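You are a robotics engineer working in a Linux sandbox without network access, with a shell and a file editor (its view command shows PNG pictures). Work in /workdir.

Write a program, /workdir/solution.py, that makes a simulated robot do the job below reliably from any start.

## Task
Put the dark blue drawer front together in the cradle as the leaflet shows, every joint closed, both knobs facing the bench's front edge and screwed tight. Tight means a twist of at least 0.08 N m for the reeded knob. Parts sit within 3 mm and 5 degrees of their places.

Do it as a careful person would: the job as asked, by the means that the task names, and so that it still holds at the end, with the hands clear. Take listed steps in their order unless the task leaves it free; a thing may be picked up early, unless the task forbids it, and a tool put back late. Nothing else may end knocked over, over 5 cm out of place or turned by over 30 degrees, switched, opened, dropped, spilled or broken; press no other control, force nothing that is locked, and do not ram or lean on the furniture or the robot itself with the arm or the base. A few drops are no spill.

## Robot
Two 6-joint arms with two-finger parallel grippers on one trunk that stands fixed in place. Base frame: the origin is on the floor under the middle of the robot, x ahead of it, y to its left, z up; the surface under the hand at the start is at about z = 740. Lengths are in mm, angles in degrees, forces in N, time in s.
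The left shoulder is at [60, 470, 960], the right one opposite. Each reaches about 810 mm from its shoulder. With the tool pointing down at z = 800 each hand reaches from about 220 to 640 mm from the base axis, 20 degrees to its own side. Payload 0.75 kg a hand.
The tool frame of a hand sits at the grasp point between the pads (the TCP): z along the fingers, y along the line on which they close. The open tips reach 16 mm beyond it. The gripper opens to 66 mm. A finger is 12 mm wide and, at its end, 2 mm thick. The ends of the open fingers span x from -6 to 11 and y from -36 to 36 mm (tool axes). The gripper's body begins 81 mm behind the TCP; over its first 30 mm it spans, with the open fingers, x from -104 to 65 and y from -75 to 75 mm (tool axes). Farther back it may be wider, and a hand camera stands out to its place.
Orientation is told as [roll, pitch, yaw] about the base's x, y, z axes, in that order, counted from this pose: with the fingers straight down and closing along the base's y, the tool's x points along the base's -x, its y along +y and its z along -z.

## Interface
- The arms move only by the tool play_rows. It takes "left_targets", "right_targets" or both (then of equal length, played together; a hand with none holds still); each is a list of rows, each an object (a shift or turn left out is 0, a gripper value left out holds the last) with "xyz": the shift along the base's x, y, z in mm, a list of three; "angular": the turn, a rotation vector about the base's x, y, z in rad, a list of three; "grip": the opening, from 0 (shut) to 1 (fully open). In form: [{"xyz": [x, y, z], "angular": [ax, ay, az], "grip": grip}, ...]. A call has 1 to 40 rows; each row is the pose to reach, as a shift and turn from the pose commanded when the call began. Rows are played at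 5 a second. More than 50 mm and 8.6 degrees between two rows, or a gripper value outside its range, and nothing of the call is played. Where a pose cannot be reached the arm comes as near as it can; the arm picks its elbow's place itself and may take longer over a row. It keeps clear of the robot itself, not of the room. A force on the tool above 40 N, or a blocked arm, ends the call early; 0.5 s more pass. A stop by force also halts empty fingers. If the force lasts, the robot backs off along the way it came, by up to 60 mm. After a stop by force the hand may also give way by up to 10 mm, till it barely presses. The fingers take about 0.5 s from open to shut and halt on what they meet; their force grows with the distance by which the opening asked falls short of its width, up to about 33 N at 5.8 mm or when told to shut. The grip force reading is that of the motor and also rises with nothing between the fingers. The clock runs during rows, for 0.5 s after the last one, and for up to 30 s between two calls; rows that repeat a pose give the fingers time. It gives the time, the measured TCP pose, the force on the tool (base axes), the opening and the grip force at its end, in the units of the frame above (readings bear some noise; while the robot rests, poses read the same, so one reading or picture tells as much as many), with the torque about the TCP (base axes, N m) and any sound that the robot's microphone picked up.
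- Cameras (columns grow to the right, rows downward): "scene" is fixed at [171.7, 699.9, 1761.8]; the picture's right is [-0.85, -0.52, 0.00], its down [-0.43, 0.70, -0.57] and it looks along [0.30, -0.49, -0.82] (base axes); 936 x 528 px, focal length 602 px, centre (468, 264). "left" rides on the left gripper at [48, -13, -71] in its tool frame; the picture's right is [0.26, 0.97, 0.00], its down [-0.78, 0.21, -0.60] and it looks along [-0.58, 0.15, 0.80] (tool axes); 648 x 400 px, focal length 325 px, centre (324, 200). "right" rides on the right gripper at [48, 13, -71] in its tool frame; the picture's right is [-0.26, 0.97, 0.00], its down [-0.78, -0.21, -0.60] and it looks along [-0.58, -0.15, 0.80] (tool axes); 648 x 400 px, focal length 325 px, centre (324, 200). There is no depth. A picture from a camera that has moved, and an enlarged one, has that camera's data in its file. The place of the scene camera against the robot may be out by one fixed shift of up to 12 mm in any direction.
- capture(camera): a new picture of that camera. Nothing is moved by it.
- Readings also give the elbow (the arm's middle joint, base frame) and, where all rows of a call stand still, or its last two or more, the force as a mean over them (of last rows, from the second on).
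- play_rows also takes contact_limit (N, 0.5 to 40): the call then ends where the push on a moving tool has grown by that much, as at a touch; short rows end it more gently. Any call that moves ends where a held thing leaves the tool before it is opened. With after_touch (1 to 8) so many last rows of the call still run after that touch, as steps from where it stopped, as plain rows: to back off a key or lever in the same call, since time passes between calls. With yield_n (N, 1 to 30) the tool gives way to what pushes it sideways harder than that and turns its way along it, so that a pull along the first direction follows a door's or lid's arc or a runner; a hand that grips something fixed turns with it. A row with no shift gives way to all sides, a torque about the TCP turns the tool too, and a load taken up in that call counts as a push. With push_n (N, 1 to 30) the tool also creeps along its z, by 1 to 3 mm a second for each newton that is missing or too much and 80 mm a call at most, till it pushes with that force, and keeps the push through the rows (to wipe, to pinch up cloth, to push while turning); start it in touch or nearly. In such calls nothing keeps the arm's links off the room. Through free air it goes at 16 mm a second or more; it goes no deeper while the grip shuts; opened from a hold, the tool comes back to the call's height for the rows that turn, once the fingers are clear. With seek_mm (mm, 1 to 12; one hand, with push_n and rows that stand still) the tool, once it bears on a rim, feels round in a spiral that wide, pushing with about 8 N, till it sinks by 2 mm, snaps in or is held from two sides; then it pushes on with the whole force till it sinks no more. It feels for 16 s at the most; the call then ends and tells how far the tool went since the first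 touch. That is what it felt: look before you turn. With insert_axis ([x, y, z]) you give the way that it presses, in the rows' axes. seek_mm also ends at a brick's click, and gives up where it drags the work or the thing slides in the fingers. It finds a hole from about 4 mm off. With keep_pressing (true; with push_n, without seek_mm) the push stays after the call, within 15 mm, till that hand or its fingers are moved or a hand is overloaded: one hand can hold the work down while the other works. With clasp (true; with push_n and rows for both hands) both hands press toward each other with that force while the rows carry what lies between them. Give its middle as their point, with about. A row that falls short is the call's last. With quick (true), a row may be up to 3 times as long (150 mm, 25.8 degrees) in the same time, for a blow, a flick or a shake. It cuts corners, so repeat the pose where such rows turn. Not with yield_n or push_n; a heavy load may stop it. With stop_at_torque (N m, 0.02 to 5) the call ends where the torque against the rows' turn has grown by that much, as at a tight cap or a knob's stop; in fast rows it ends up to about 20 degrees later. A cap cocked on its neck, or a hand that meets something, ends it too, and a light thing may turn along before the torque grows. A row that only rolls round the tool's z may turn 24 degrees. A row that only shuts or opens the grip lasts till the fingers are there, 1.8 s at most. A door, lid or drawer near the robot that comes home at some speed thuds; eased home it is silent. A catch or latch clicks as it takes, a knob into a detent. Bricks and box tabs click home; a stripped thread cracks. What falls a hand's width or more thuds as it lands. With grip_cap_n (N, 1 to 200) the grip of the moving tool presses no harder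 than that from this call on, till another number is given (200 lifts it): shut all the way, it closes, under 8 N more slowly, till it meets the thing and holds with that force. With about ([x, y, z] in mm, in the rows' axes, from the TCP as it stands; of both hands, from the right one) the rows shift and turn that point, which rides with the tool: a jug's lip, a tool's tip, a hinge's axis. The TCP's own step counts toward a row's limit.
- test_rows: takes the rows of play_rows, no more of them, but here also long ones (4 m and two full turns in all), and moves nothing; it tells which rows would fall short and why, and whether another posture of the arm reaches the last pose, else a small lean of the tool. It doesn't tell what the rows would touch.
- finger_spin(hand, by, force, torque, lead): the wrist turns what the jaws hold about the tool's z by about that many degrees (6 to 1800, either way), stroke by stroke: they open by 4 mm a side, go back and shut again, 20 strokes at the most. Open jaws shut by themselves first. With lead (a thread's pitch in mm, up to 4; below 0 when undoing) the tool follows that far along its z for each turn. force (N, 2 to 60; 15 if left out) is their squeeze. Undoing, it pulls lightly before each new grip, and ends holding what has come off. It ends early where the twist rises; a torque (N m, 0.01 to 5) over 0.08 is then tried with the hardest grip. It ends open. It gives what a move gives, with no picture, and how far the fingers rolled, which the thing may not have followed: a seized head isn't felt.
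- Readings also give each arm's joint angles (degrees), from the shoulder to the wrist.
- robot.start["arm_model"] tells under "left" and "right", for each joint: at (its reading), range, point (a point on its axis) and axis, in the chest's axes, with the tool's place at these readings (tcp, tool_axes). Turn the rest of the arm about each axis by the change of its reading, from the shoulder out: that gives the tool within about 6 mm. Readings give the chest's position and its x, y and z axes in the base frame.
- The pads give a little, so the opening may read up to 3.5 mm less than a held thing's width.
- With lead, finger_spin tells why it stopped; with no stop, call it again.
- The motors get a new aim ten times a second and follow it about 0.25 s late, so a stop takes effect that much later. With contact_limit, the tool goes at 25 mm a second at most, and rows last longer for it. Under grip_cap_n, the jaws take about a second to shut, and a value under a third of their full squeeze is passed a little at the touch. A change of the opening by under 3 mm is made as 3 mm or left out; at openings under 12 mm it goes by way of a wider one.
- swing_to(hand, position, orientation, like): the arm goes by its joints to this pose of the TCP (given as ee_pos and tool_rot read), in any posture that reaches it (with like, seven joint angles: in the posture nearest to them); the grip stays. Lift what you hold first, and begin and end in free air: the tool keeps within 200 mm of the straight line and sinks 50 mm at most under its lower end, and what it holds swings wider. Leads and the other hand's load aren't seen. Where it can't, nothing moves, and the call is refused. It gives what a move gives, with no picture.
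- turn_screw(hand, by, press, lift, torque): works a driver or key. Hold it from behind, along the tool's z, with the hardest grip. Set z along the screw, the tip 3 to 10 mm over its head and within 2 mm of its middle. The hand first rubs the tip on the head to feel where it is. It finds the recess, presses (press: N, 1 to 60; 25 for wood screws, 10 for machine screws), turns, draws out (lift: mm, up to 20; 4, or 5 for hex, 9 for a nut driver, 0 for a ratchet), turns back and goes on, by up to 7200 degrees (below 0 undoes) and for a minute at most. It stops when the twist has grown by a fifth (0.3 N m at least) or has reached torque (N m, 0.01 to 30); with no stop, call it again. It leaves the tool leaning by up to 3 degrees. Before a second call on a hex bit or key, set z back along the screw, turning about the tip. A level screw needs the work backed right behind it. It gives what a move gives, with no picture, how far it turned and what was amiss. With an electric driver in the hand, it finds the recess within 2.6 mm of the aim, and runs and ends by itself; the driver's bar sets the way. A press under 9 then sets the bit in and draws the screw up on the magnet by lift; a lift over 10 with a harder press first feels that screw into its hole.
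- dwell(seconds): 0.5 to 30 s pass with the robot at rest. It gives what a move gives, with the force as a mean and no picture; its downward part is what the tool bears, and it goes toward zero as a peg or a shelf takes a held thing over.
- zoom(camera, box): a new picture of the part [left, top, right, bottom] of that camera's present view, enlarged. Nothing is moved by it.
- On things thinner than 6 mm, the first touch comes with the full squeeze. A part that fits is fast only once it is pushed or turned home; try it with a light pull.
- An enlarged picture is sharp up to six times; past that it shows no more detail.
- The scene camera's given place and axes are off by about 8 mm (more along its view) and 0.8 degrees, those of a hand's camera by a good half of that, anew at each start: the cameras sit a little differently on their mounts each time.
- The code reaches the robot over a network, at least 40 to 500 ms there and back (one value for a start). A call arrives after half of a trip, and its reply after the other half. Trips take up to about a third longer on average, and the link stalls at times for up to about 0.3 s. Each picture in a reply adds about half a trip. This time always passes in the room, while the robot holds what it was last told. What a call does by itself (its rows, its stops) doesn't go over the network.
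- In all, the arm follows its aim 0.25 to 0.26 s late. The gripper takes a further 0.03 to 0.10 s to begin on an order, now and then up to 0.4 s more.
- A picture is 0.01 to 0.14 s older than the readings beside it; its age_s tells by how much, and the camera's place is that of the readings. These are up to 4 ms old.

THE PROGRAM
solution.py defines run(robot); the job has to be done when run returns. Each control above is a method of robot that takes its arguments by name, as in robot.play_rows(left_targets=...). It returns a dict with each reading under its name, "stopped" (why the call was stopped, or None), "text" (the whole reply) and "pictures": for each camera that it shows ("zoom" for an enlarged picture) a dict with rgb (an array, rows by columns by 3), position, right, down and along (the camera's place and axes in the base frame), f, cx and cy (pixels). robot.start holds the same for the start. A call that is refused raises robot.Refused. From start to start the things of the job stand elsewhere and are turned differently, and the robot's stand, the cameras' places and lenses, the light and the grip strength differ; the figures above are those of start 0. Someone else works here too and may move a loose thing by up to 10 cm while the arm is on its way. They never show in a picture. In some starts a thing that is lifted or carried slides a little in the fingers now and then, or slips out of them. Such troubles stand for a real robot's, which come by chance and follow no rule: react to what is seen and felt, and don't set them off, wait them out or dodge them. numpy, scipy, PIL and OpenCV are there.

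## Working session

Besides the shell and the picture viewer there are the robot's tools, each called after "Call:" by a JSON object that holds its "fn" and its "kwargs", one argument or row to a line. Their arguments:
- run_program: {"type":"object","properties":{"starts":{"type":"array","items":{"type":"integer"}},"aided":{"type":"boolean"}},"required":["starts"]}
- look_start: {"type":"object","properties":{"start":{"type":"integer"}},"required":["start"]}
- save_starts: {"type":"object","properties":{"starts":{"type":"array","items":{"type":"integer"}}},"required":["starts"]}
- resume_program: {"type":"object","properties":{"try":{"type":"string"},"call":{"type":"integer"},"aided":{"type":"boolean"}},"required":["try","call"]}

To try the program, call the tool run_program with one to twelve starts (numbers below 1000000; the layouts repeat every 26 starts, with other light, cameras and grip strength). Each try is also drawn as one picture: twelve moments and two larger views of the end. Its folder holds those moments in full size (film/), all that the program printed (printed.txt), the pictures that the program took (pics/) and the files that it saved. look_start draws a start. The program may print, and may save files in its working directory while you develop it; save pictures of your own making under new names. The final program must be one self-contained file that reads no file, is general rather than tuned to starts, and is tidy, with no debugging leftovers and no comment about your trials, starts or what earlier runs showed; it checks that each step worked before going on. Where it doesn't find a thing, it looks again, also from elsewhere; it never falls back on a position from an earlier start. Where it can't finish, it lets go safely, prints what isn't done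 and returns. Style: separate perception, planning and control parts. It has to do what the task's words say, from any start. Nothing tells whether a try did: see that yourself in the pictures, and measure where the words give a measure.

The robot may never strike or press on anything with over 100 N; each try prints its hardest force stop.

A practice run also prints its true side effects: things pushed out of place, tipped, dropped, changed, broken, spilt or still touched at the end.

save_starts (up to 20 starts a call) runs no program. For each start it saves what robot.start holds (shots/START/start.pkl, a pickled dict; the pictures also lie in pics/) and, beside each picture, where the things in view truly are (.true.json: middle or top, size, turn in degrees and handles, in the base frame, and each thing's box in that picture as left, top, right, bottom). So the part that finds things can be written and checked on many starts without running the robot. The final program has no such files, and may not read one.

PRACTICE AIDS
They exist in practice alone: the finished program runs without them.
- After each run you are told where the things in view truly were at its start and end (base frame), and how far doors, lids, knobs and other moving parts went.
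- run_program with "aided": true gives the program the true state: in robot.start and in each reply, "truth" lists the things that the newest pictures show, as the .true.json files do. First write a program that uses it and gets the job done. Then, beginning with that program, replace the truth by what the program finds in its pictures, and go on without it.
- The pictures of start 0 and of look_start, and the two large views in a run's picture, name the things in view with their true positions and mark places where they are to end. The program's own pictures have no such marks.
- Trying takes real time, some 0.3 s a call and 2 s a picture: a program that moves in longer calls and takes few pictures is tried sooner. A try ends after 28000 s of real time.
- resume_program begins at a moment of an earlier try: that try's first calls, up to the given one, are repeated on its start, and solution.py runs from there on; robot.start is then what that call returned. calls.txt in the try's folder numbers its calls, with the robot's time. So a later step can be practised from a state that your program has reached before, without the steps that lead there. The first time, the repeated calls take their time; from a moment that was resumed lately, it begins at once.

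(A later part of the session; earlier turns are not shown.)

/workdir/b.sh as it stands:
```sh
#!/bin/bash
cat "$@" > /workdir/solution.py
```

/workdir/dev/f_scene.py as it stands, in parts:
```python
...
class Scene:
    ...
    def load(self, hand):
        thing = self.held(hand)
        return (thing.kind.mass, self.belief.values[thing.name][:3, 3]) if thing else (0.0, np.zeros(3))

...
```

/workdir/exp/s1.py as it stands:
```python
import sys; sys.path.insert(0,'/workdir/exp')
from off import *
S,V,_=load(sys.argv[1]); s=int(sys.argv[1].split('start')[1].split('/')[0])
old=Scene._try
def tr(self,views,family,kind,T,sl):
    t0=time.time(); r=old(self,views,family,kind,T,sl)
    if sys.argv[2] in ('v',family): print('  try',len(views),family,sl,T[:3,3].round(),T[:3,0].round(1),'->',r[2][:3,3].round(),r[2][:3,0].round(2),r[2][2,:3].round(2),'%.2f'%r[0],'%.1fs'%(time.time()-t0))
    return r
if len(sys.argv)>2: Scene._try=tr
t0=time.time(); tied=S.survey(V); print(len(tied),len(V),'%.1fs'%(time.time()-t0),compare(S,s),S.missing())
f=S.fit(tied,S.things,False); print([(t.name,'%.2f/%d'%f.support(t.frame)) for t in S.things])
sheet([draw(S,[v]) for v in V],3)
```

```bash
cd /workdir && diff /tmp/before.py solution.py | grep -v '"""' | head -230; f=$(ls runs/030_start104/survey*.pkl | head -1); python3 exp/s1.py $f; grep "survey tied" runs/030_start104/log.txt | head -1
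```

```text
157c157
---
485c485,486
<         mirroring = (np.abs(shown).max(1) > 0.999) & (np.maximum(a, b) < 0.17) & (np.maximum(a, b) > 0.03) & shape.glossy
---
>         grazing = (np.maximum(a, b) < 0.17) & (np.maximum(a, b) > 0.03)
>         mirroring = (np.abs(shown).max(1) > 0.999) & grazing & shape.glossy
524c525,526
<         self.sure = self.firm & (outer != ROBOT) & ~((outer == WOOD) & (behind < 45)) & ((inner != ROBOT) | (outer != PAINT))
---
>         dim = (outer == ROBOT) | ((outer == WOOD) & (behind < 45)) | ((inner == ROBOT) & (outer == PAINT))
>         self.sure = self.firm & ~dim
528c530
---
539c541,542
<         return np.clip(self.strength(outer - inner, (outer + inner) / 2), 0, np.where(self.firm, 0.3, 0.1)[:, None]).sum(0)
---
>         strength = self.strength(outer - inner, (outer + inner) / 2)
>         return np.clip(strength, 0, np.where(self.firm, 0.3, 0.1)[:, None]).sum(0)
933c936,937
<         return np.stack([*np.meshgrid(self.XS, self.YS, indexing="ij"), np.full((len(self.XS), len(self.YS)), height)], -1)
---
>         xs, ys = np.meshgrid(self.XS, self.YS, indexing="ij")
>         return np.stack([xs, ys, np.full(xs.shape, height)], -1)
943c947,948
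<                 total = total + weight[..., None] * cv2.remap(colours, pixels.astype(np.float32), None, cv2.INTER_LINEAR)
---
>                 seen = cv2.remap(colours, pixels.astype(np.float32), None, cv2.INTER_LINEAR)
>                 total = total + weight[..., None] * seen
954c959,960
<         return cv2.erode(((colour < -0.3) | (near & (colour < 0.3)) | (known > 0)).astype(np.uint8), np.ones((5, 5), np.uint8))
---
>         empty = (colour < -0.3) | (near & (colour < 0.3)) | (known > 0)
>         return cv2.erode(empty.astype(np.uint8), np.ones((5, 5), np.uint8))
961c967
---
969c975,976
<                 scores = scores + (cv2.remap(paper, pixels.astype(np.float32), None, cv2.INTER_LINEAR) * (depth > 0)) @ weights
---
>                 seen = cv2.remap(paper, pixels.astype(np.float32), None, cv2.INTER_LINEAR)
>                 scores = scores + (seen * (depth > 0)) @ weights
1010c1017,1018
<         self.reach = int(max(np.hypot(abs(x) + a / 2 + 12, abs(y) + b / 2 + 12) for x, y, a, b in patches) / BenchMap.CELL)
---
>         radius = max(np.hypot(abs(x) + a / 2 + 12, abs(y) + b / 2 + 12) for x, y, a, b in patches)
>         self.reach = int(radius / BenchMap.CELL)
1033c1041,1042
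<                        + [(t * 20.5, s * 125, 20, 70) for s in (-1, 1) for t in (-1, 1)], range(-40, 41, 2), 100, 0.15)],
---
>                        + [(t * 20.5, s * 125, 20, 70) for s in (-1, 1) for t in (-1, 1)],
>                        range(-40, 41, 2), 100, 0.15)],
1285c1294
---
1305c1314,1315
<         root = spread((0.3 * size, size, 0.3 * size), (size, 0.2 * size, size), self.belief.values[thing.name][:3, :3].T)
---
>         axes = self.belief.values[thing.name][:3, :3].T
>         root = spread((0.3 * size, size, 0.3 * size), (size, 0.2 * size, size), axes)
1328c1338,1339
<             shown &= (np.abs(sight[:, 0]) < 1.6 * sight @ normal) & (np.linalg.norm(pixels[0] - pixels[-1], axis=1) > 11)
---
>             shown &= np.abs(sight[:, 0]) < 1.6 * sight @ normal
>             shown &= np.linalg.norm(pixels[0] - pixels[-1], axis=1) > 11
1391c1402
---
1409c1420
---
1436c1447
---
1440c1451,1452
<             if thing in self.things and count > 10 and share < (0.4 if thing.placed else self.PROOF[thing.family] + 0.25):
---
>             enough = 0.4 if thing.placed else self.PROOF[thing.family] + 0.25
>             if thing in self.things and count > 10 and share < enough:
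1460c1472,1473
<             if share < self.PROOF[thing.family] + 0.05 and count > 8 or not self._on_bench(thing.kind, self.pose(thing)):
---
>             belied = share < self.PROOF[thing.family] + 0.05 and count > 8
>             if belied or not self._on_bench(thing.kind, self.pose(thing)):
1471c1484,1485
<                         best = max(best, self._try(views, family, kind, T @ pose(rot_x(turn)), slant), key=lambda b: b[0])
---
>                         tried = self._try(views, family, kind, T @ pose(rot_x(turn)), slant)
>                         best = max(best, tried, key=lambda result: result[0])
1481c1495,1496
<                           for score, T in bench.match(pattern, 3) if score > pattern.least), key=lambda match: -match[0])
---
>                           for score, T in bench.match(pattern, 3) if score > pattern.least),
>                          key=lambda match: -match[0])
1585c1600,1601
<     LINKS = np.array([(1 - t, t, 0) for t in (0.4, 0.6, 0.8, 1)] + [(0, 1 - t, t) for t in (0.17, 0.33, 0.5, 0.67, 0.83)])
---
>     LINKS = np.array([(1 - t, t, 0) for t in (0.4, 0.6, 0.8, 1)]
>                      + [(0, 1 - t, t) for t in (0.17, 0.33, 0.5, 0.67, 0.83)])
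1614c1630,1631
<         centres = np.vstack([centres, apply(self.tool @ self.hold, self.kind.probes) if self.kind else [1e4 * (EX + EZ)]])
---
>         load = apply(self.tool @ self.hold, self.kind.probes) if self.kind else [1e4 * (EX + EZ)]
>         centres = np.vstack([centres, load])
1624c1641,1642
<         from_trunk = np.minimum(np.linalg.norm(centres - posture.shoulder, axis=1) - self.SHOULDER_RADIUS, centres[:, 0])
---
>         from_shoulder = np.linalg.norm(centres - posture.shoulder, axis=1) - self.SHOULDER_RADIUS
>         from_trunk = np.minimum(from_shoulder, centres[:, 0])
1634c1652,1653
<             distances = np.minimum(distances, block_distances(self.balls[0], stacked([(arm.tool @ arm.hold, arm.kind.blocks)])))
---
>             load = stacked([(arm.tool @ arm.hold, arm.kind.blocks)])
>             distances = np.minimum(distances, block_distances(self.balls[0], load))
1942,1943c1961,1962
<     panels = [Slot(hand + " panel", PANEL, rail, pose(None, (0, -s * PANEL_Y, height)), {129: EY, 109: EX}, [stile, muntin])
<               for (hand, s), stile in zip(SIDE.items(), stiles)]
---
>     panels = [Slot(hand + " panel", PANEL, rail, pose(None, (0, -s * PANEL_Y, height)), {129: EY, 109: EX},
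>                    [stile, muntin]) for (hand, s), stile in zip(SIDE.items(), stiles)]
1979c1998,1999
<         going = (self.space.with_thing(self.thing, T) if grasp.planned else self.space).along(arm, tools, AT_WORK, slack)
---
>         space = self.space.with_thing(self.thing, T) if grasp.planned else self.space
>         going = space.along(arm, tools, AT_WORK, slack)
2001c2021,2022
<             going = self.space.along(arm, [base @ T @ turn @ grasp.tool for T in poses], AT_WORK - (0, 0, np.inf, 0), slack)
---
>             tools = [base @ T @ turn @ grasp.tool for T in poses]
>             going = self.space.along(arm, tools, AT_WORK - (0, 0, np.inf, 0), slack)
2051c2072,2073
<         giver, taker, meetings = self.arms[hand].holding(grasp.width, self.thing.kind, grasp.hold), self.arms[other(hand)], []
---
>         giver, taker = self.arms[hand].holding(grasp.width, self.thing.kind, grasp.hold), self.arms[other(hand)]
>         meetings = []
2065c2087,2088
<             coming = self.space.with_arms(meeting.arm).along(taker.holding(taking.opening), taking.approach(T), AT_WORK + (3, 4, 0, 0))
---
>             space = self.space.with_arms(meeting.arm)
>             coming = space.along(taker.holding(taking.opening), taking.approach(T), AT_WORK + (3, 4, 0, 0))
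2116c2139,2140
<         return 5 if any(self.pick(hand, grasp, T) for hand in SIDE for grasp in self.grasps if tuple(grasp.into) in ways) else 7
---
>         grasps = [grasp for grasp in self.grasps if tuple(grasp.into) in ways]
>         return 5 if any(self.pick(hand, grasp, T) for hand in SIDE for grasp in grasps) else 7
2157c2181,2182
<     places = stacked([(shifted(slot.nominal(cradle), lift * EZ), slot.kind.blocks) for slot in slots for lift in (0, 30)])
---
>     places = stacked([(shifted(slot.nominal(cradle), lift * EZ), slot.kind.blocks)
>                       for slot in slots for lift in (0, 30)])
2328c2353
---
2440c2465,2466
<                 return self.follow({hand: [q - slack for q in joint_path(arm.q, route, 38 if arm.kind else 50)]}, opening)
---
>                 path = [q - slack for q in joint_path(arm.q, route, 38 if arm.kind else 50)]
>                 return self.follow({hand: path}, opening)
2471c2497
---
2532,2534c2558,2560
<         space = self.space()
<         return viewpoint(space.with_arms(*space.arms, *avoid), self.arm(hand), self.scene.belief.values[hand + " camera"],
<                          points, lambda arm, eye: self.hidden_share(arm, eye, points), **wishes)
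---
>         space, mount = self.space(), self.scene.belief.values[hand + " camera"]
>         return viewpoint(space.with_arms(*space.arms, *avoid), self.arm(hand), mount, points,
>                          lambda arm, eye: self.hidden_share(arm, eye, points), **wishes)
2677c2703,2704
<             self.glide(hand, shifted(option.pose @ self.grasp_of(thing).tool, (height - 1) * EZ), stride=8, free=height > 0)
---
>             tool = shifted(option.pose @ self.grasp_of(thing).tool, (height - 1) * EZ)
>             self.glide(hand, tool, stride=8, free=height > 0)
2693c2720
---
2732a2760
>         loose_ways = [slot.way] + guided * [EX]
2735c2763
<             self.settle(thing.holder, self.aim(slot, thing, entry + 3.5, nudge), points, 0.7, [slot.way] + guided * [EX])
---
>             self.settle(thing.holder, self.aim(slot, thing, entry + 3.5, nudge), points, 0.7, loose_ways)
2740c2768,2769
<             if miss.max() < 0.9 + 0.2 * attempt and angle < (1.5 + 2 * guided + 0.3 * attempt) * DEG and lifts.max() < entry + 7:
---
>             square = angle < (1.5 + 2 * guided + 0.3 * attempt) * DEG
>             if square and miss.max() < 0.9 + 0.2 * attempt and lifts.max() < entry + 7:
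2824c2853,2854
<                 self.glide(hand, *(self.aim(slot, thing, slot.stop, roll=roll) for roll in slot.rolls), stride=25, free=False)
---
>                 tools = [self.aim(slot, thing, slot.stop, roll=roll) for roll in slot.rolls]
>                 self.glide(hand, *tools, stride=25, free=False)
2834,2835c2864,2865
<         grasp, T = self.grasp_of(thing), scene.pose(thing)
<         scene.seat(thing, slot.base.thing, inverse(scene.pose(slot.base.thing)) @ slot.socket(scene.pose) @ slot.raised(slot.stop))
---
>         grasp, T, base = self.grasp_of(thing), scene.pose(thing), slot.base.thing
>         scene.seat(thing, base, inverse(scene.pose(base)) @ slot.socket(scene.pose) @ slot.raised(slot.stop))
2848c2878,2879
<         self.scene.belief.observe(slot.thing.frame, slot.base.thing.frame, slot.offset, spread((0.3, 1.5, 0.7), (2.5, 0.6, 0.5)))
---
>         play = spread((0.3, 1.5, 0.7), (2.5, 0.6, 0.5))
>         self.scene.belief.observe(slot.thing.frame, slot.base.thing.frame, slot.offset, play)
2898c2929
---
2931c2962
---
3103c3134,3135
<             meeting = next(filter(None, (planner.handover(thing.holder, self.grasp_of(thing)) for planner in planners)), None)
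---
>             meetings = (planner.handover(thing.holder, self.grasp_of(thing)) for planner in planners)
>             meeting = next(filter(None, meetings), None)
3114c3146
---
8 8 10.2s ra/ra[-1  0  1] pa/pa[-1  1  0] cradle [472.2  90.9] -0.1 kn/kn[0 1 0] ra/ra[-1  1  1] up/mu[0 1 0] up/st[0 2 0] up/st[0 1 0] kn/kn[1 1 0] pa/pa[ 0  0 -2] []
[('rail 9', '1.00/211'), ('panel 17', '1.00/50'), ('cradle 27', '0.95/317'), ('knob 31', '0.73/15'), ('rail 36', '1.00/199'), ('upright 39', '0.98/101'), ('upright 46', '0.93/135'), ('upright 52', '0.84/83'), ('knob 55', '0.86/35'), ('panel 58', '0.99/136')]
[11 13] survey tied 8 of 8 ra9[393 100 763] pa17[567  -9 750] cr27[472  91 740] kn31[ 459 -137  740] ra36[309 103 751] mu39[412 424 750] mu46[320 386 750] mu52[496 387 750] kn55[557 392 740] pa58[ 391 -352  742] [] 12s
```

```bash
cd /workdir && ./b.sh dev/[a-k]_*.py && rm -rf dev_031 && cp -r dev dev_031 && cp solution.py dev_031/solution_final.py && grep -c "say(" solution.py; grep -n "open(\|pickle\|truth" solution.py | grep -v open_and; rm -rf runs/01[0-9]_* runs/02[0-5]_* 2>/dev/null; du -sh runs
```

```text
0
16G	runs
```

Call:
{"fn": "run_program", "kwargs": {
  "starts": [131,133,134,137,139,141,142,143,144,146,148,152],
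  "aided": false
}}

```text
start 131: the program ran to its end; ended at 1014 s after 722 calls; force stops 0; side effects: none; picture: runs/031_start131/film.png
truly, at the start (base frame, mm): frame rail middle [387.0, 77.0, 762.0], turned -87.0 degrees; frame rail middle [307.0, 30.0, 750.0], turned -91.0 degrees; frame stile middle [332.0, 392.0, 750.0], turned 1.0 degrees; frame muntin middle [438.0, 382.0, 750.0], turned 31.0 degrees; frame stile middle [566.0, 350.0, 750.0], turned 29.0 degrees; infill panel middle [494.0, 74.0, 762.0], turned -173.0 degrees; infill panel middle [588.0, -144.0, 758.0], turned 125.0 degrees; reeded knob middle [377.0, 525.0, 754.0], turned 35.0 degrees; reeded knob middle [424.0, -332.0, 754.0], turned 141.0 degrees
truly, at the end (base frame, mm): frame rail middle [471.0, 91.0, 774.0], turned -90.0 degrees; frame rail middle [472.0, 92.0, 920.0], turned -90.0 degrees; frame stile middle [472.0, -66.0, 847.0], turned 90.0 degrees; frame muntin middle [472.0, 91.0, 847.0], turned -90.0 degrees; frame stile middle [472.0, 249.0, 847.0], turned -90.0 degrees; infill panel middle [465.0, 170.0, 846.0], turned 90.0 degrees; infill panel middle [465.0, 13.0, 846.0], turned -90.0 degrees; reeded knob middle [453.0, 170.0, 846.0], turned -90.0 degrees; reeded knob middle [453.0, 13.0, 846.0], turned -90.0 degrees
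Setback: the panel isn't where it should be
Setback: the knob isn't where it should be
The drawer front is done.

start 133: the program ran to its end; ended at 1069 s after 687 calls; force stops 0; side effects: none; picture: runs/031_start133/film.png
truly, at the start (base frame, mm): frame rail middle [416.0, 59.0, 762.0], turned -89.0 degrees; frame rail middle [340.0, 62.0, 750.0], turned -96.0 degrees; frame stile middle [311.0, 400.0, 750.0], turned -5.0 degrees; frame muntin middle [395.0, 406.0, 750.0], turned -2.0 degrees; frame stile middle [507.0, 419.0, 750.0], turned -24.0 degrees; infill panel middle [365.0, -213.0, 764.0], turned -90.0 degrees; infill panel middle [581.0, -137.0, 758.0], turned -123.0 degrees; reeded knob middle [509.0, 564.0, 754.0], turned -40.0 degrees; reeded knob middle [431.0, -415.0, 754.0], turned 140.0 degrees; leaflet middle [732.0, 325.0, 873.0], turned -80.0 degrees
truly, at the end (base frame, mm): frame rail middle [471.0, 91.0, 774.0], turned -90.0 degrees; frame rail middle [472.0, 92.0, 920.0], turned -90.0 degrees; frame stile middle [472.0, -66.0, 847.0], turned 90.0 degrees; frame muntin middle [472.0, 91.0, 847.0], turned 90.0 degrees; frame stile middle [472.0, 249.0, 847.0], turned -90.0 degrees; infill panel middle [465.0, 13.0, 846.0], turned -90.0 degrees; infill panel middle [465.0, 171.0, 846.0], turned -90.0 degrees; reeded knob middle [453.0, 171.0, 846.0], turned -90.0 degrees; reeded knob middle [453.0, 13.0, 846.0], turned 90.0 degrees
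The drawer front is done.

start 134: the program ran to its end; ended at 992 s after 666 calls; force stops 0; side effects: none; picture: runs/031_start134/film.png
truly, at the start (base frame, mm): frame rail middle [557.0, -72.0, 762.0], turned 87.0 degrees; frame rail middle [356.0, -45.0, 750.0], turned -83.0 degrees; frame stile middle [339.0, 284.0, 750.0], turned 0.0 degrees; frame muntin middle [451.0, 267.0, 750.0], turned -1.0 degrees; frame stile middle [521.0, 235.0, 750.0], turned -5.0 degrees; infill panel middle [340.0, -318.0, 763.0], turned 91.0 degrees; infill panel middle [567.0, -399.0, 761.0], turned -108.0 degrees; reeded knob middle [316.0, 432.0, 754.0], turned 92.0 degrees; reeded knob middle [344.0, -445.0, 754.0], turned -93.0 degrees
truly, at the end (base frame, mm): frame rail middle [471.0, -61.0, 774.0], turned 90.0 degrees; frame rail middle [472.0, -61.0, 920.0], turned -90.0 degrees; frame stile middle [472.0, -218.0, 847.0], turned 90.0 degrees; frame muntin middle [472.0, -61.0, 847.0], turned -90.0 degrees; frame stile middle [472.0, 97.0, 847.0], turned -90.0 degrees; infill panel middle [465.0, 17.0, 846.0], turned -90.0 degrees; infill panel middle [466.0, -140.0, 846.0], turned 90.0 degrees; reeded knob middle [453.0, 17.0, 846.0], turned 90.0 degrees; reeded knob middle [453.0, -140.0, 846.0], turned -90.0 degrees
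The drawer front is done.

start 137: the program ran to its end; ended at 1099 s after 682 calls; force stops 0; side effects: none; picture: runs/031_start137/film.png
truly, at the start (base frame, mm): frame rail middle [435.0, 2.0, 762.0], turned -91.0 degrees; frame rail middle [366.0, 43.0, 750.0], turned -91.0 degrees; frame stile middle [388.0, 325.0, 750.0], turned -6.0 degrees; frame muntin middle [461.0, 335.0, 750.0], turned -4.0 degrees; frame stile middle [552.0, 333.0, 750.0], turned 13.0 degrees; infill panel middle [415.0, -263.0, 764.0], turned -90.0 degrees; infill panel middle [577.0, -331.0, 759.0], turned -177.0 degrees; reeded knob middle [393.0, 538.0, 754.0], turned 125.0 degrees; reeded knob middle [420.0, -408.0, 754.0], turned 89.0 degrees
truly, at the end (base frame, mm): frame rail middle [522.0, 41.0, 774.0], turned -90.0 degrees; frame rail middle [522.0, 41.0, 920.0], turned -90.0 degrees; frame stile middle [522.0, -116.0, 847.0], turned 90.0 degrees; frame muntin middle [522.0, 41.0, 847.0], turned -90.0 degrees; frame stile middle [522.0, 199.0, 847.0], turned -90.0 degrees; infill panel middle [516.0, -37.0, 846.0], turned -90.0 degrees; infill panel middle [516.0, 119.0, 846.0], turned -90.0 degrees; reeded knob middle [503.0, 119.0, 846.0], turned 90.0 degrees; reeded knob middle [503.0, -37.0, 846.0], turned 90.0 degrees
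The drawer front is done.

start 139: the program ran to its end; ended at 1293 s after 846 calls; force stops 0; side effects: none; picture: runs/031_start139/film.png
truly, at the start (base frame, mm): frame rail middle [395.0, 163.0, 762.0], turned 91.0 degrees; frame rail middle [327.0, 151.0, 750.0], turned -89.0 degrees; frame stile middle [315.0, 439.0, 750.0], turned 7.0 degrees; frame muntin middle [395.0, 437.0, 750.0], turned -1.0 degrees; frame stile middle [477.0, 463.0, 750.0], turned -2.0 degrees; infill panel middle [400.0, -155.0, 764.0], turned -118.0 degrees; infill panel middle [580.0, -102.0, 759.0], turned 8.0 degrees; reeded knob middle [337.0, 638.0, 754.0], turned -62.0 degrees; reeded knob middle [451.0, -320.0, 754.0], turned 112.0 degrees; leaflet middle [632.0, 497.0, 873.0], turned -91.0 degrees
truly, at the end (base frame, mm): frame rail middle [471.0, 139.0, 774.0], turned -90.0 degrees; frame rail middle [472.0, 139.0, 920.0], turned -90.0 degrees; frame stile middle [471.0, 296.0, 847.0], turned -90.0 degrees; frame muntin middle [472.0, 139.0, 847.0], turned -90.0 degrees; frame stile middle [472.0, -19.0, 847.0], turned 90.0 degrees; infill panel middle [465.0, 60.0, 846.0], turned -90.0 degrees; infill panel middle [465.0, 217.0, 846.0], turned 90.0 degrees; reeded knob middle [453.0, 217.0, 846.0], turned 91.0 degrees; reeded knob middle [453.0, 60.0, 846.0], turned 90.0 degrees; leaflet middle [632.0, 497.0, 873.0], turned -91.0 degrees
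Setback: the right stile isn't home
Setback: the hand doesn't get to the panel
Setback: the panel isn't where it should be
Setback: the arm was stopped: stopped in row 5 (right hand): the held thing left the tool; the commanded pose is now the measured one
The drawer front is done.

start 141: the program ran to its end; ended at 1000 s after 718 calls; force stops 0; side effects: none; picture: runs/031_start141/film.png
truly, at the start (base frame, mm): frame rail middle [403.0, 101.0, 762.0], turned -96.0 degrees; frame rail middle [310.0, 116.0, 750.0], turned -88.0 degrees; frame stile middle [330.0, 413.0, 750.0], turned -8.0 degrees; frame muntin middle [412.0, 427.0, 750.0], turned 8.0 degrees; frame stile middle [510.0, 419.0, 750.0], turned -24.0 degrees; infill panel middle [538.0, -282.0, 760.0], turned 100.0 degrees; infill panel middle [604.0, 65.0, 750.0], turned 12.0 degrees; reeded knob middle [475.0, 589.0, 754.0], turned -144.0 degrees; reeded knob middle [329.0, -455.0, 754.0], turned -138.0 degrees
truly, at the end (base frame, mm): frame rail middle [471.0, 91.0, 774.0], turned -90.0 degrees; frame rail middle [472.0, 92.0, 920.0], turned -90.0 degrees; frame stile middle [472.0, 249.0, 847.0], turned -90.0 degrees; frame muntin middle [472.0, 91.0, 847.0], turned -90.0 degrees; frame stile middle [472.0, -66.0, 847.0], turned 90.0 degrees; infill panel middle [465.0, 12.0, 846.0], turned -90.0 degrees; infill panel middle [465.0, 169.0, 846.0], turned -90.0 degrees; reeded knob middle [453.0, 169.0, 846.0], turned -90.0 degrees; reeded knob middle [453.0, 12.0, 846.0], turned -90.0 degrees
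The drawer front is done.

start 142: the program ran to its end; ended at 1143 s after 876 calls; force stops 0; side effects: none; picture: runs/031_start142/film.png
truly, at the start (base frame, mm): frame rail middle [390.0, 29.0, 762.0], turned -91.0 degrees; frame rail middle [317.0, -26.0, 750.0], turned -93.0 degrees; frame stile middle [319.0, 309.0, 750.0], turned -8.0 degrees; frame muntin middle [483.0, 321.0, 750.0], turned -1.0 degrees; frame stile middle [551.0, 324.0, 750.0], turned 4.0 degrees; infill panel middle [530.0, -320.0, 764.0], turned -4.0 degrees; infill panel middle [522.0, -20.0, 760.0], turned -79.0 degrees; reeded knob middle [491.0, 447.0, 754.0], turned 180.0 degrees; reeded knob middle [576.0, -420.0, 754.0], turned -84.0 degrees
truly, at the end (base frame, mm): frame rail middle [471.0, -11.0, 774.0], turned -90.0 degrees; frame rail middle [472.0, -11.0, 920.0], turned -90.0 degrees; frame stile middle [472.0, 146.0, 847.0], turned -90.0 degrees; frame muntin middle [472.0, -11.0, 847.0], turned -90.0 degrees; frame stile middle [472.0, -169.0, 847.0], turned 90.0 degrees; infill panel middle [466.0, 67.0, 846.0], turned 90.0 degrees; infill panel middle [466.0, -91.0, 846.0], turned 90.0 degrees; reeded knob middle [453.0, 67.0, 846.0], turned -90.0 degrees; reeded knob middle [453.0, -91.0, 846.0], turned 90.0 degrees
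Setback: the upright isn't where it should be
Setback: there is no way for the right arm
Setback: the left arm can't reach
Setback: the knob isn't where it should be
The drawer front is done.

start 143: the program ran to its end; ended at 1508 s after 842 calls; force stops 0; side effects: front rail2 on the floor; picture: runs/031_start143/film.png
truly, at the start (base frame, mm): frame rail middle [399.0, -107.0, 762.0], turned -88.0 degrees; frame rail middle [315.0, -155.0, 750.0], turned -92.0 degrees; frame stile middle [334.0, 198.0, 750.0], turned 3.0 degrees; frame muntin middle [403.0, 239.0, 750.0], turned 0.0 degrees; frame stile middle [515.0, 206.0, 750.0], turned -15.0 degrees; infill panel middle [476.0, -563.0, 750.0], turned 161.0 degrees; infill panel middle [572.0, -278.0, 756.0], turned 80.0 degrees; reeded knob middle [472.0, 333.0, 754.0], turned 50.0 degrees; reeded knob middle [447.0, -351.0, 754.0], turned 110.0 degrees; leaflet middle [711.0, 208.0, 873.0], turned -99.0 degrees
truly, at the end (base frame, mm): frame rail middle [472.0, -110.0, 774.0], turned -90.0 degrees; frame rail middle [30.0, -309.0, 43.0], turned -111.0 degrees; frame stile middle [471.0, -267.0, 847.0], turned 90.0 degrees; frame muntin middle [471.0, -109.0, 847.0], turned 90.0 degrees; frame stile middle [471.0, 48.0, 847.0], turned -90.0 degrees; infill panel middle [465.0, -189.0, 846.0], turned -90.0 degrees; infill panel middle [466.0, -31.0, 846.0], turned 90.0 degrees; reeded knob middle [472.0, 333.0, 754.0], turned 50.0 degrees; reeded knob middle [447.0, -351.0, 754.0], turned 110.0 degrees
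Setback: the upright isn't where it should be
Setback: the rail isn't where it should be
Setback: not found: rail
Setback: not found: rail
Setback: not found: rail
Setback: not found: rail
Setback: not found: rail
Setback: not found: rail
Setback: not found: rail
Setback: not found: rail
Setback: not found: rail
Setback: not found: rail
Setback: not found: rail
Setback: not found: rail
Setback: not found: rail
Setback: not found: rail
Not done: top rail, left knob, right knob

start 144: the program ran to its end; ended at 957 s after 632 calls; force stops 0; side effects: none; picture: runs/031_start144/film.png
truly, at the start (base frame, mm): frame rail middle [394.0, 23.0, 762.0], turned -90.0 degrees; frame rail middle [326.0, 55.0, 750.0], turned -91.0 degrees; frame stile middle [315.0, 367.0, 750.0], turned -8.0 degrees; frame muntin middle [462.0, 421.0, 750.0], turned -24.0 degrees; frame stile middle [562.0, 315.0, 750.0], turned 4.0 degrees; infill panel middle [371.0, -278.0, 760.0], turned 96.0 degrees; infill panel middle [603.0, -169.0, 757.0], turned -60.0 degrees; reeded knob middle [391.0, 595.0, 754.0], turned -68.0 degrees; reeded knob middle [561.0, -328.0, 754.0], turned 48.0 degrees
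truly, at the end (base frame, mm): frame rail middle [471.0, 91.0, 774.0], turned -90.0 degrees; frame rail middle [472.0, 91.0, 920.0], turned -90.0 degrees; frame stile middle [472.0, 249.0, 847.0], turned -90.0 degrees; frame muntin middle [472.0, 91.0, 847.0], turned -90.0 degrees; frame stile middle [472.0, -66.0, 847.0], turned 90.0 degrees; infill panel middle [465.0, 13.0, 846.0], turned 90.0 degrees; infill panel middle [465.0, 169.0, 846.0], turned -90.0 degrees; reeded knob middle [453.0, 169.0, 846.0], turned 90.0 degrees; reeded knob middle [453.0, 13.0, 846.0], turned 96.0 degrees
Setback: the panel isn't where it should be
The drawer front is done.

start 146: the program ran to its end; ended at 1144 s after 685 calls; force stops 0; side effects: none; picture: runs/031_start146/film.png
truly, at the start (base frame, mm): frame rail middle [393.0, 62.0, 762.0], turned -94.0 degrees; frame rail middle [313.0, 112.0, 750.0], turned -92.0 degrees; frame stile middle [343.0, 397.0, 750.0], turned -3.0 degrees; frame muntin middle [421.0, 447.0, 750.0], turned -7.0 degrees; frame stile middle [533.0, 366.0, 750.0], turned 15.0 degrees; infill panel middle [365.0, -213.0, 764.0], turned -90.0 degrees; infill panel middle [570.0, -189.0, 761.0], turned 100.0 degrees; reeded knob middle [468.0, 593.0, 754.0], turned -141.0 degrees; reeded knob middle [327.0, -321.0, 754.0], turned -168.0 degrees
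truly, at the end (base frame, mm): frame rail middle [471.0, 91.0, 774.0], turned -90.0 degrees; frame rail middle [472.0, 92.0, 920.0], turned -90.0 degrees; frame stile middle [472.0, -66.0, 847.0], turned 90.0 degrees; frame muntin middle [472.0, 91.0, 847.0], turned -90.0 degrees; frame stile middle [472.0, 249.0, 847.0], turned -90.0 degrees; infill panel middle [465.0, 13.0, 846.0], turned -90.0 degrees; infill panel middle [465.0, 171.0, 846.0], turned 90.0 degrees; reeded knob middle [453.0, 171.0, 846.0], turned 90.0 degrees; reeded knob middle [453.0, 13.0, 846.0], turned 90.0 degrees
The drawer front is done.

start 148: the program ran to its end; ended at 1117 s after 714 calls; force stops 0; side effects: none; picture: runs/031_start148/film.png
truly, at the start (base frame, mm): frame rail middle [389.0, 127.0, 762.0], turned -90.0 degrees; frame rail middle [320.0, 105.0, 750.0], turned -93.0 degrees; frame stile middle [307.0, 418.0, 750.0], turned 0.0 degrees; frame muntin middle [391.0, 420.0, 750.0], turned 10.0 degrees; frame stile middle [491.0, 388.0, 750.0], turned -1.0 degrees; infill panel middle [460.0, -204.0, 764.0], turned 4.0 degrees; infill panel middle [615.0, 53.0, 750.0], turned 130.0 degrees; reeded knob middle [322.0, 531.0, 754.0], turned 39.0 degrees; reeded knob middle [331.0, -314.0, 754.0], turned -2.0 degrees; leaflet middle [675.0, 398.0, 873.0], turned -100.0 degrees
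truly, at the end (base frame, mm): frame rail middle [472.0, 89.0, 774.0], turned -90.0 degrees; frame rail middle [471.0, 89.0, 920.0], turned -90.0 degrees; frame stile middle [472.0, -69.0, 847.0], turned 90.0 degrees; frame muntin middle [472.0, 89.0, 847.0], turned 90.0 degrees; frame stile middle [472.0, 246.0, 847.0], turned -90.0 degrees; infill panel middle [465.0, 9.0, 846.0], turned 90.0 degrees; infill panel middle [465.0, 167.0, 846.0], turned 90.0 degrees; reeded knob middle [453.0, 167.0, 846.0], turned -90.0 degrees; reeded knob middle [453.0, 9.0, 846.0], turned 90.0 degrees; leaflet middle [674.0, 415.0, 873.0], turned -101.0 degrees
Setback: the upright isn't where it should be
Setback: the knob isn't where it should be
The drawer front is done.

start 152: the program ran to its end; ended at 982 s after 676 calls; force stops 0; side effects: none; picture: runs/031_start152/film.png
truly, at the start (base frame, mm): frame rail middle [387.0, 83.0, 762.0], turned -91.0 degrees; frame rail middle [316.0, 51.0, 750.0], turned -90.0 degrees; frame stile middle [315.0, 365.0, 750.0], turned -5.0 degrees; frame muntin middle [398.0, 365.0, 750.0], turned 9.0 degrees; frame stile middle [500.0, 415.0, 750.0], turned 7.0 degrees; infill panel middle [365.0, -213.0, 764.0], turned -90.0 degrees; infill panel middle [603.0, 58.0, 750.0], turned -171.0 degrees; reeded knob middle [379.0, 576.0, 754.0], turned 165.0 degrees; reeded knob middle [419.0, -369.0, 754.0], turned 92.0 degrees
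truly, at the end (base frame, mm): frame rail middle [472.0, 89.0, 774.0], turned -90.0 degrees; frame rail middle [472.0, 89.0, 920.0], turned -90.0 degrees; frame stile middle [472.0, -69.0, 847.0], turned 90.0 degrees; frame muntin middle [472.0, 89.0, 847.0], turned -90.0 degrees; frame stile middle [472.0, 246.0, 847.0], turned -90.0 degrees; infill panel middle [466.0, 10.0, 846.0], turned -90.0 degrees; infill panel middle [466.0, 167.0, 846.0], turned 90.0 degrees; reeded knob middle [453.0, 167.0, 846.0], turned -90.0 degrees; reeded knob middle [453.0, 10.0, 846.0], turned 90.0 degrees; leaflet middle [706.0, 468.0, 873.0], turned -94.0 degrees
Setback: the arm was stopped: out of reach
The drawer front is done.
```

View /workdir/runs/031_start143/film.png

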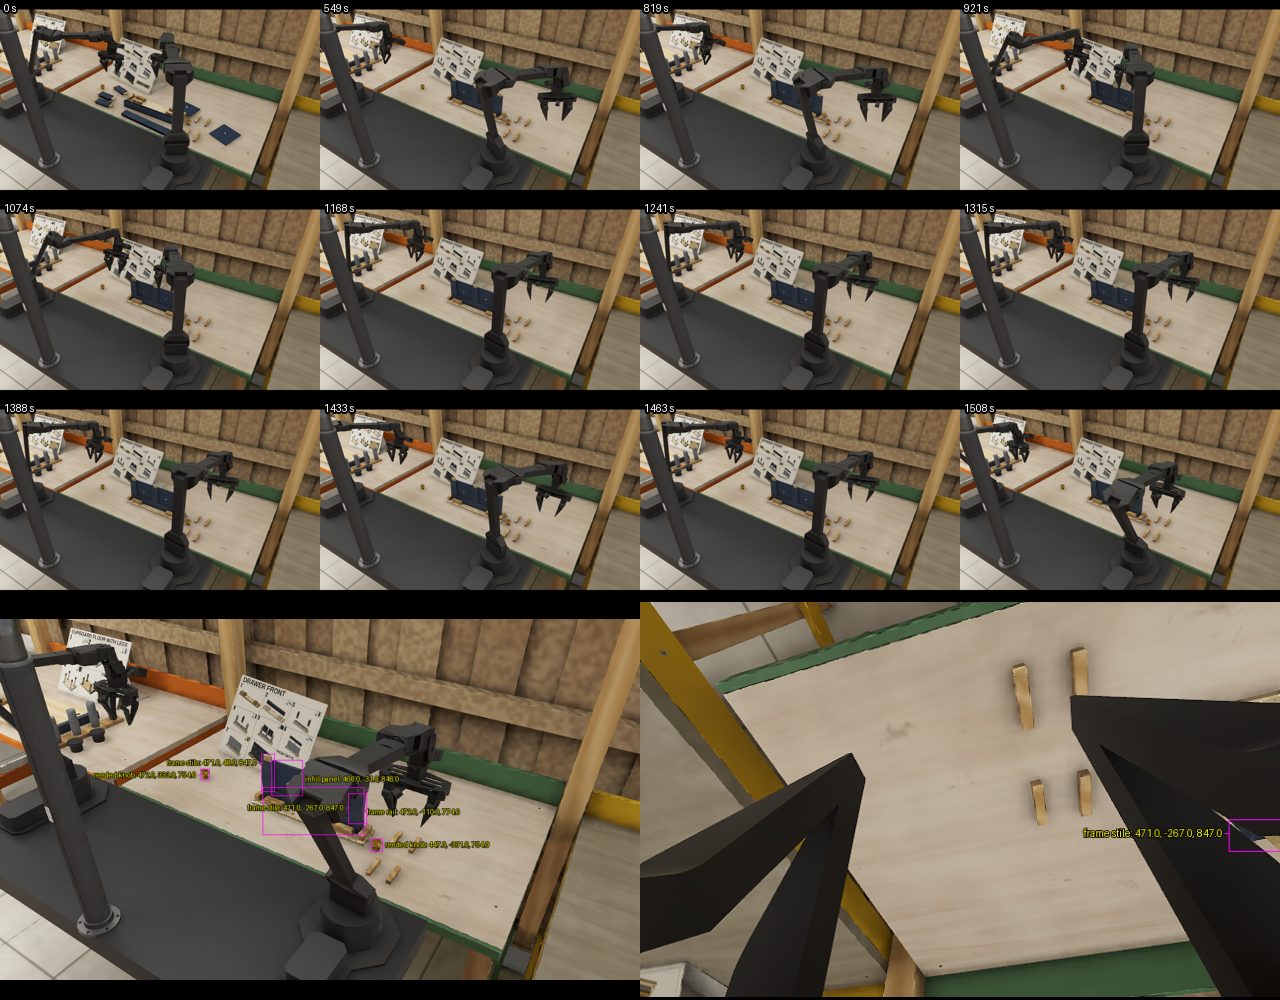

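```bash
cd /workdir; ls runs/031_start143 runs/031_start143/film; ls runs/031_start143/pics | wc -l; head -5 runs/031_start143/calls.txt | cut -c1-300; grep -n -i "stop\|thud\|left the" runs/031_start143/calls.txt | cut -c1-300 | head; cat exp/v1.py
```

```text
runs/031_start143:
calls.txt
film
film.png
pics
printed.txt
solution.py

runs/031_start143/film:
00_0s.png
01_549s.png
02_819s.png
03_921s.png
04_1074s.png
05_1168s.png
06_1241s.png
07_1315s.png
08_1388s.png
09_1433s.png
10_1463s.png
11_1508s.png
886
1 4.0 s play_rows
2 4.1 s capture
3 4.3 s capture
4 4.5 s capture
5 7.2 s play_rows
"""replay a run of looks round a knob with the present code: v1.py rundir first last"""
import sys,re; sys.path.insert(0,'/workdir/exp')
from off import *
d,a,b=sys.argv[1],int(sys.argv[2]),int(sys.argv[3])
looks=[f for f in sorted(glob.glob(d+'/look*.pkl')) if a<=int(f[-8:-4])<=b]
log=open(d+'/log.txt').read().split('\n')
S=None
for f in looks:
    n=int(f[-8:-4]); S1,V1,W1=load(f)
    if S is None: S=S1
    byname={t.name:t for t in S.things}
    for t1 in S1.things:
        t=byname.get(t1.name)
        if t and t.holder and t1.placed:
            base=byname[t1.frame.parent.name]; S.seat(t,base,S1.belief.values[t1.name])
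    S.read({h:S1.tools[h].q for h in SIDE},S1.opening)
    V=[]
    for v in V1:
        cam=v.camera.name.split()[0]; V.append(View(v.picture,S.camera(cam),S.robot_bodies(S.tools)))
    W=[byname[t.name] for t in W1]
    S.sway()
    centre=any(l.startswith('[') and 'knob lift' in l and 0<=int(l[1:].split()[0])-n<8 for l in log) and W[0].placed and W[0].kind is KNOB
    if centre: S.belief.loosen(W[0].name, spread((0, 0.7, 0.7), (1, 0.3, 0.3)))
    SUP.clear(); lost=S.track(V,W)
    rail=[t for t in S.things if t.kind is RAIL and t.frame.parent is S.cradle.frame][0]; c=S.pose(S.cradle)
    def rel(t): return (inverse(c)@S.pose(t))[:3,3]
    def rel1(t): return (inverse(S1.pose(S1.cradle))@S1.pose(t))[:3,3]
    k=W[0]
    tl=[l for l in log if 'knob lift' in l and 0<=int(l[1:].split()[0])-n<8]
    print(n,k.name,'LOST'*bool(lost),' '.join(SUP),'lean %.1f'%np.degrees(np.arcsin((inverse(c)@S.pose(rail))[0,2])),'x:',' '.join('%s%.1f'%(t.kind.name[:2],rel(t)[0]) for t in S.things if t.kind in (PANEL,KNOB,RAIL)),
      '| lift %.1f'%(-(S.belief.values[k.name][0,3])) if k.placed and k.kind is KNOB else '', (tl[0].split('knob lift')[1][:5],re.findall(r"\('(kn|pa)', (\d+), (-?\d+)",tl[0])) if tl and centre else '',flush=True)
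```

```bash
cd /workdir && ls runs/031_start143/pics | head -8; awk '$2>=430 && $2<=520' runs/031_start143/calls.txt | tr '\n' ';' | cut -c1-2500; cat mont.py
```

```text
000_left.json
000_left.png
000_right.json
000_right.png
000_scene.json
000_scene.png
002_scene.json
002_scene.png
334 430.1 s play_rows;335 431.6 s play_rows;336 435.8 s play_rows;337 436.0 s capture;338 437.3 s play_rows;339 437.5 s capture;340 438.8 s play_rows;341 439.8 s play_rows;342 440.6 s play_rows;343 441.4 s play_rows;344 442.7 s play_rows;345 444.5 s play_rows;346 444.6 s capture;347 450.2 s play_rows;348 450.4 s capture;349 455.4 s play_rows;350 456.8 s play_rows;351 456.9 s capture;352 457.1 s capture;353 458.5 s play_rows;354 458.7 s capture;355 458.9 s capture;356 460.4 s play_rows;357 461.7 s play_rows;358 462.9 s play_rows;359 465.0 s play_rows;360 465.1 s capture;361 465.3 s capture;362 479.0 s play_rows;363 480.1 s play_rows;364 486.6 s play_rows;365 489.2 s play_rows;366 493.9 s play_rows;367 494.0 s capture;368 494.2 s capture;369 494.4 s capture;370 497.1 s play_rows;371 499.8 s play_rows;372 500.0 s capture;373 500.2 s capture;374 503.0 s play_rows;375 505.5 s play_rows;376 505.6 s capture;377 505.8 s capture;378 506.0 s capture;379 514.0 s play_rows;380 516.1 s play_rows;381 516.2 s capture;382 516.4 s capture;383 516.6 s capture;384 519.1 s play_rows;
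import sys
from PIL import Image, ImageDraw
def mont(fs,out,cols=2,scale=1.0,label=True):
    ims=[Image.open(f).convert('RGB') for f in fs]
    ims=[i.resize((int(i.width*scale),int(i.height*scale)),Image.LANCZOS) if scale!=1 else i for i in ims]
    w=max(i.width for i in ims);h=max(i.height for i in ims)
    rows=(len(ims)+cols-1)//cols
    W=Image.new('RGB',(w*cols,h*rows))
    for k,i in enumerate(ims):
        W.paste(i,((k%cols)*w,(k//cols)*h))
        if label: ImageDraw.Draw(W).text(((k%cols)*w+3,(k//cols)*h+3),fs[k].split('/')[-1],fill=(255,0,0))
    W.save(out)
if __name__=='__main__':
    mont(sys.argv[4:],sys.argv[1],int(sys.argv[2]),float(sys.argv[3]))
```

```bash
cd /workdir/runs/031_start143/pics && fs=$(ls 3[3-6]*.png | awk -F_ '$1>=337 && $1<=369'); echo $fs; python3 /workdir/mont.py /tmp/a.png 4 0.6 $(echo "$fs" | grep -v scene)
```

```text
337_right.png 338_zoom.png 341_right.png 342_zoom.png 345_right.png 346_zoom.png 348_right.png 349_zoom.png 351_right.png 352_zoom.png 362_right.png 363_zoom.png 367_right.png 368_left.png
```

View /tmp/a.png

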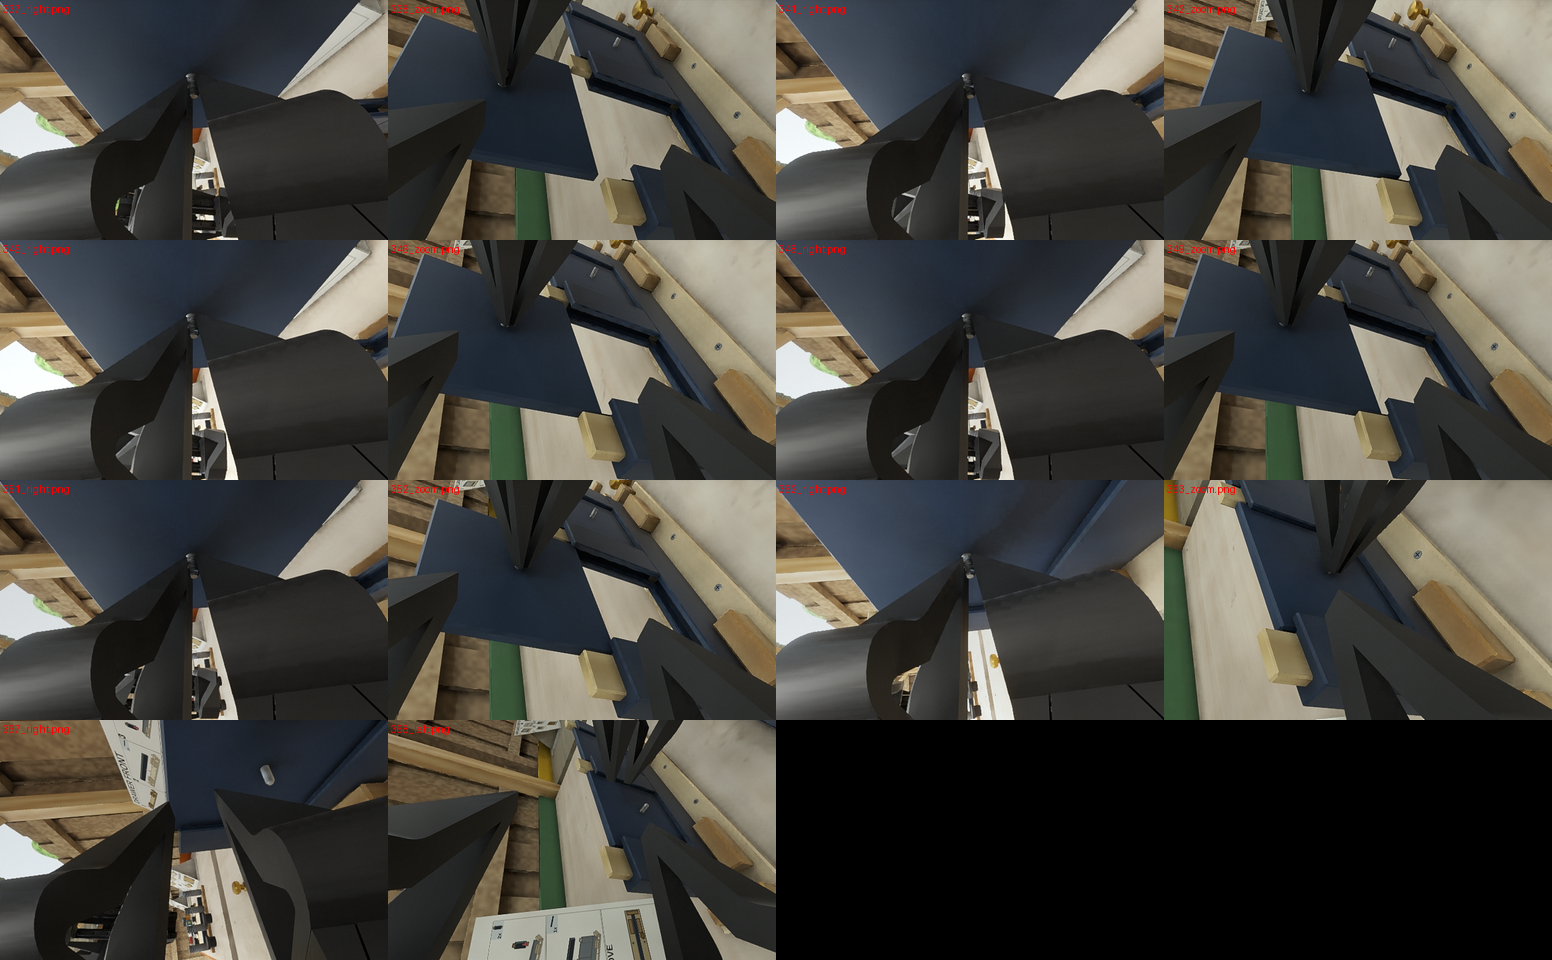

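```bash
cd /workdir/runs/031_start143/pics && fs=$(ls *.png | awk -F_ '$1+0>=369 && $1+0<=400'); echo $fs; python3 /workdir/mont.py /tmp/a.png 4 0.5 $(echo "$fs" | head -16); python3 - <<'EOF'
import json,glob
for f in sorted(glob.glob('3[7-9]*.json'))[:14]:
    j=json.load(open(f)); print(f,{k:v for k,v in j.items() if k in('position','time','age_s')})
EOF
```

```text
373_left.png 375_left.png 382_left.png 384_left.png 388_right.png 389_left.png 391_right.png 392_left.png 397_right.png 398_left.png
373_left.json {'position': [311.3, -30.2, 841.3], 'age_s': 0.048}
375_left.json {'position': [310.1, -38.6, 810.0], 'age_s': 0.05}
382_left.json {'position': [308.5, -43.8, 834.3], 'age_s': 0.029}
384_left.json {'position': [481.2, 57.8, 1034.0], 'age_s': 0.053}
388_right.json {'position': [426.1, -100.4, 969.4], 'age_s': 0.023}
389_left.json {'position': [481.8, 57.9, 1037.8], 'age_s': 0.046}
391_right.json {'position': [426.4, -74.3, 970.8], 'age_s': 0.038}
392_left.json {'position': [481.6, 58.2, 1039.0], 'age_s': 0.041}
397_right.json {'position': [427.8, -53.2, 966.1], 'age_s': 0.034}
398_left.json {'position': [464.9, 72.5, 1084.5], 'age_s': 0.047}
```

View /tmp/a.png

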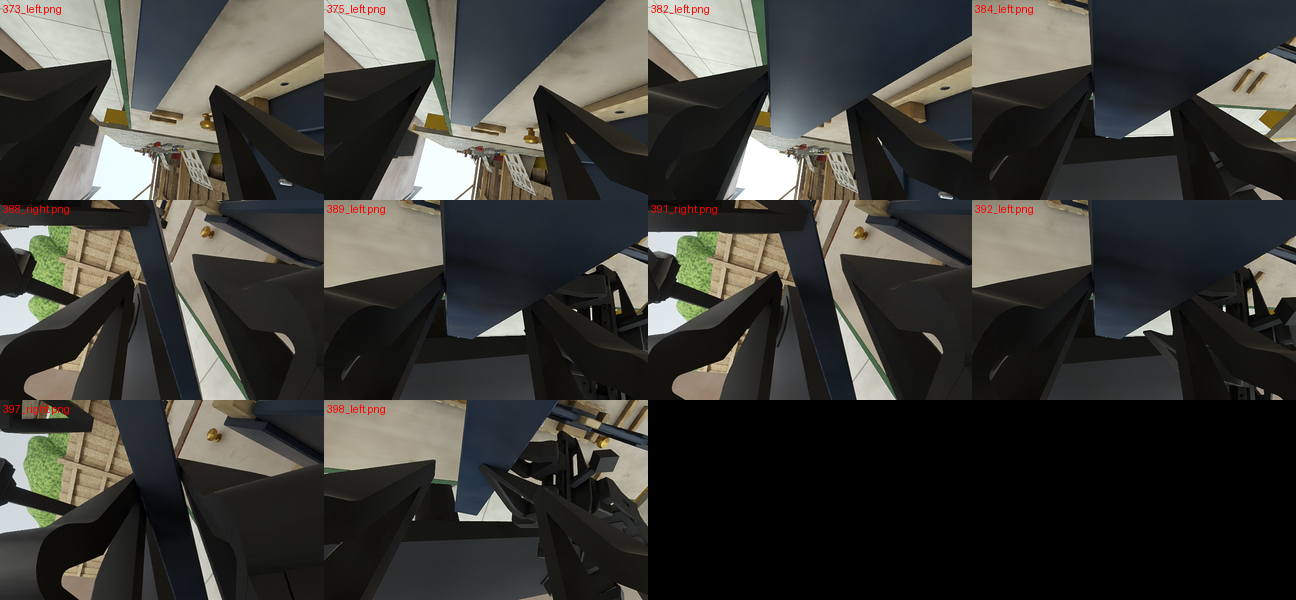

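```bash
cd /workdir/runs/031_start148 && ls pics/*scene.png | tr '\n' ' '; ls film; python3 /workdir/mont.py /tmp/a.png 3 0.55 film/*.png
```

```text
pics/000_scene.png pics/002_scene.png pics/010_scene.png pics/073_scene.png pics/084_scene.png pics/427_scene.png pics/436_scene.png 00_0s.png
01_43s.png
02_82s.png
03_123s.png
04_191s.png
05_273s.png
06_391s.png
07_538s.png
08_656s.png
09_814s.png
10_957s.png
11_1117s.png
```

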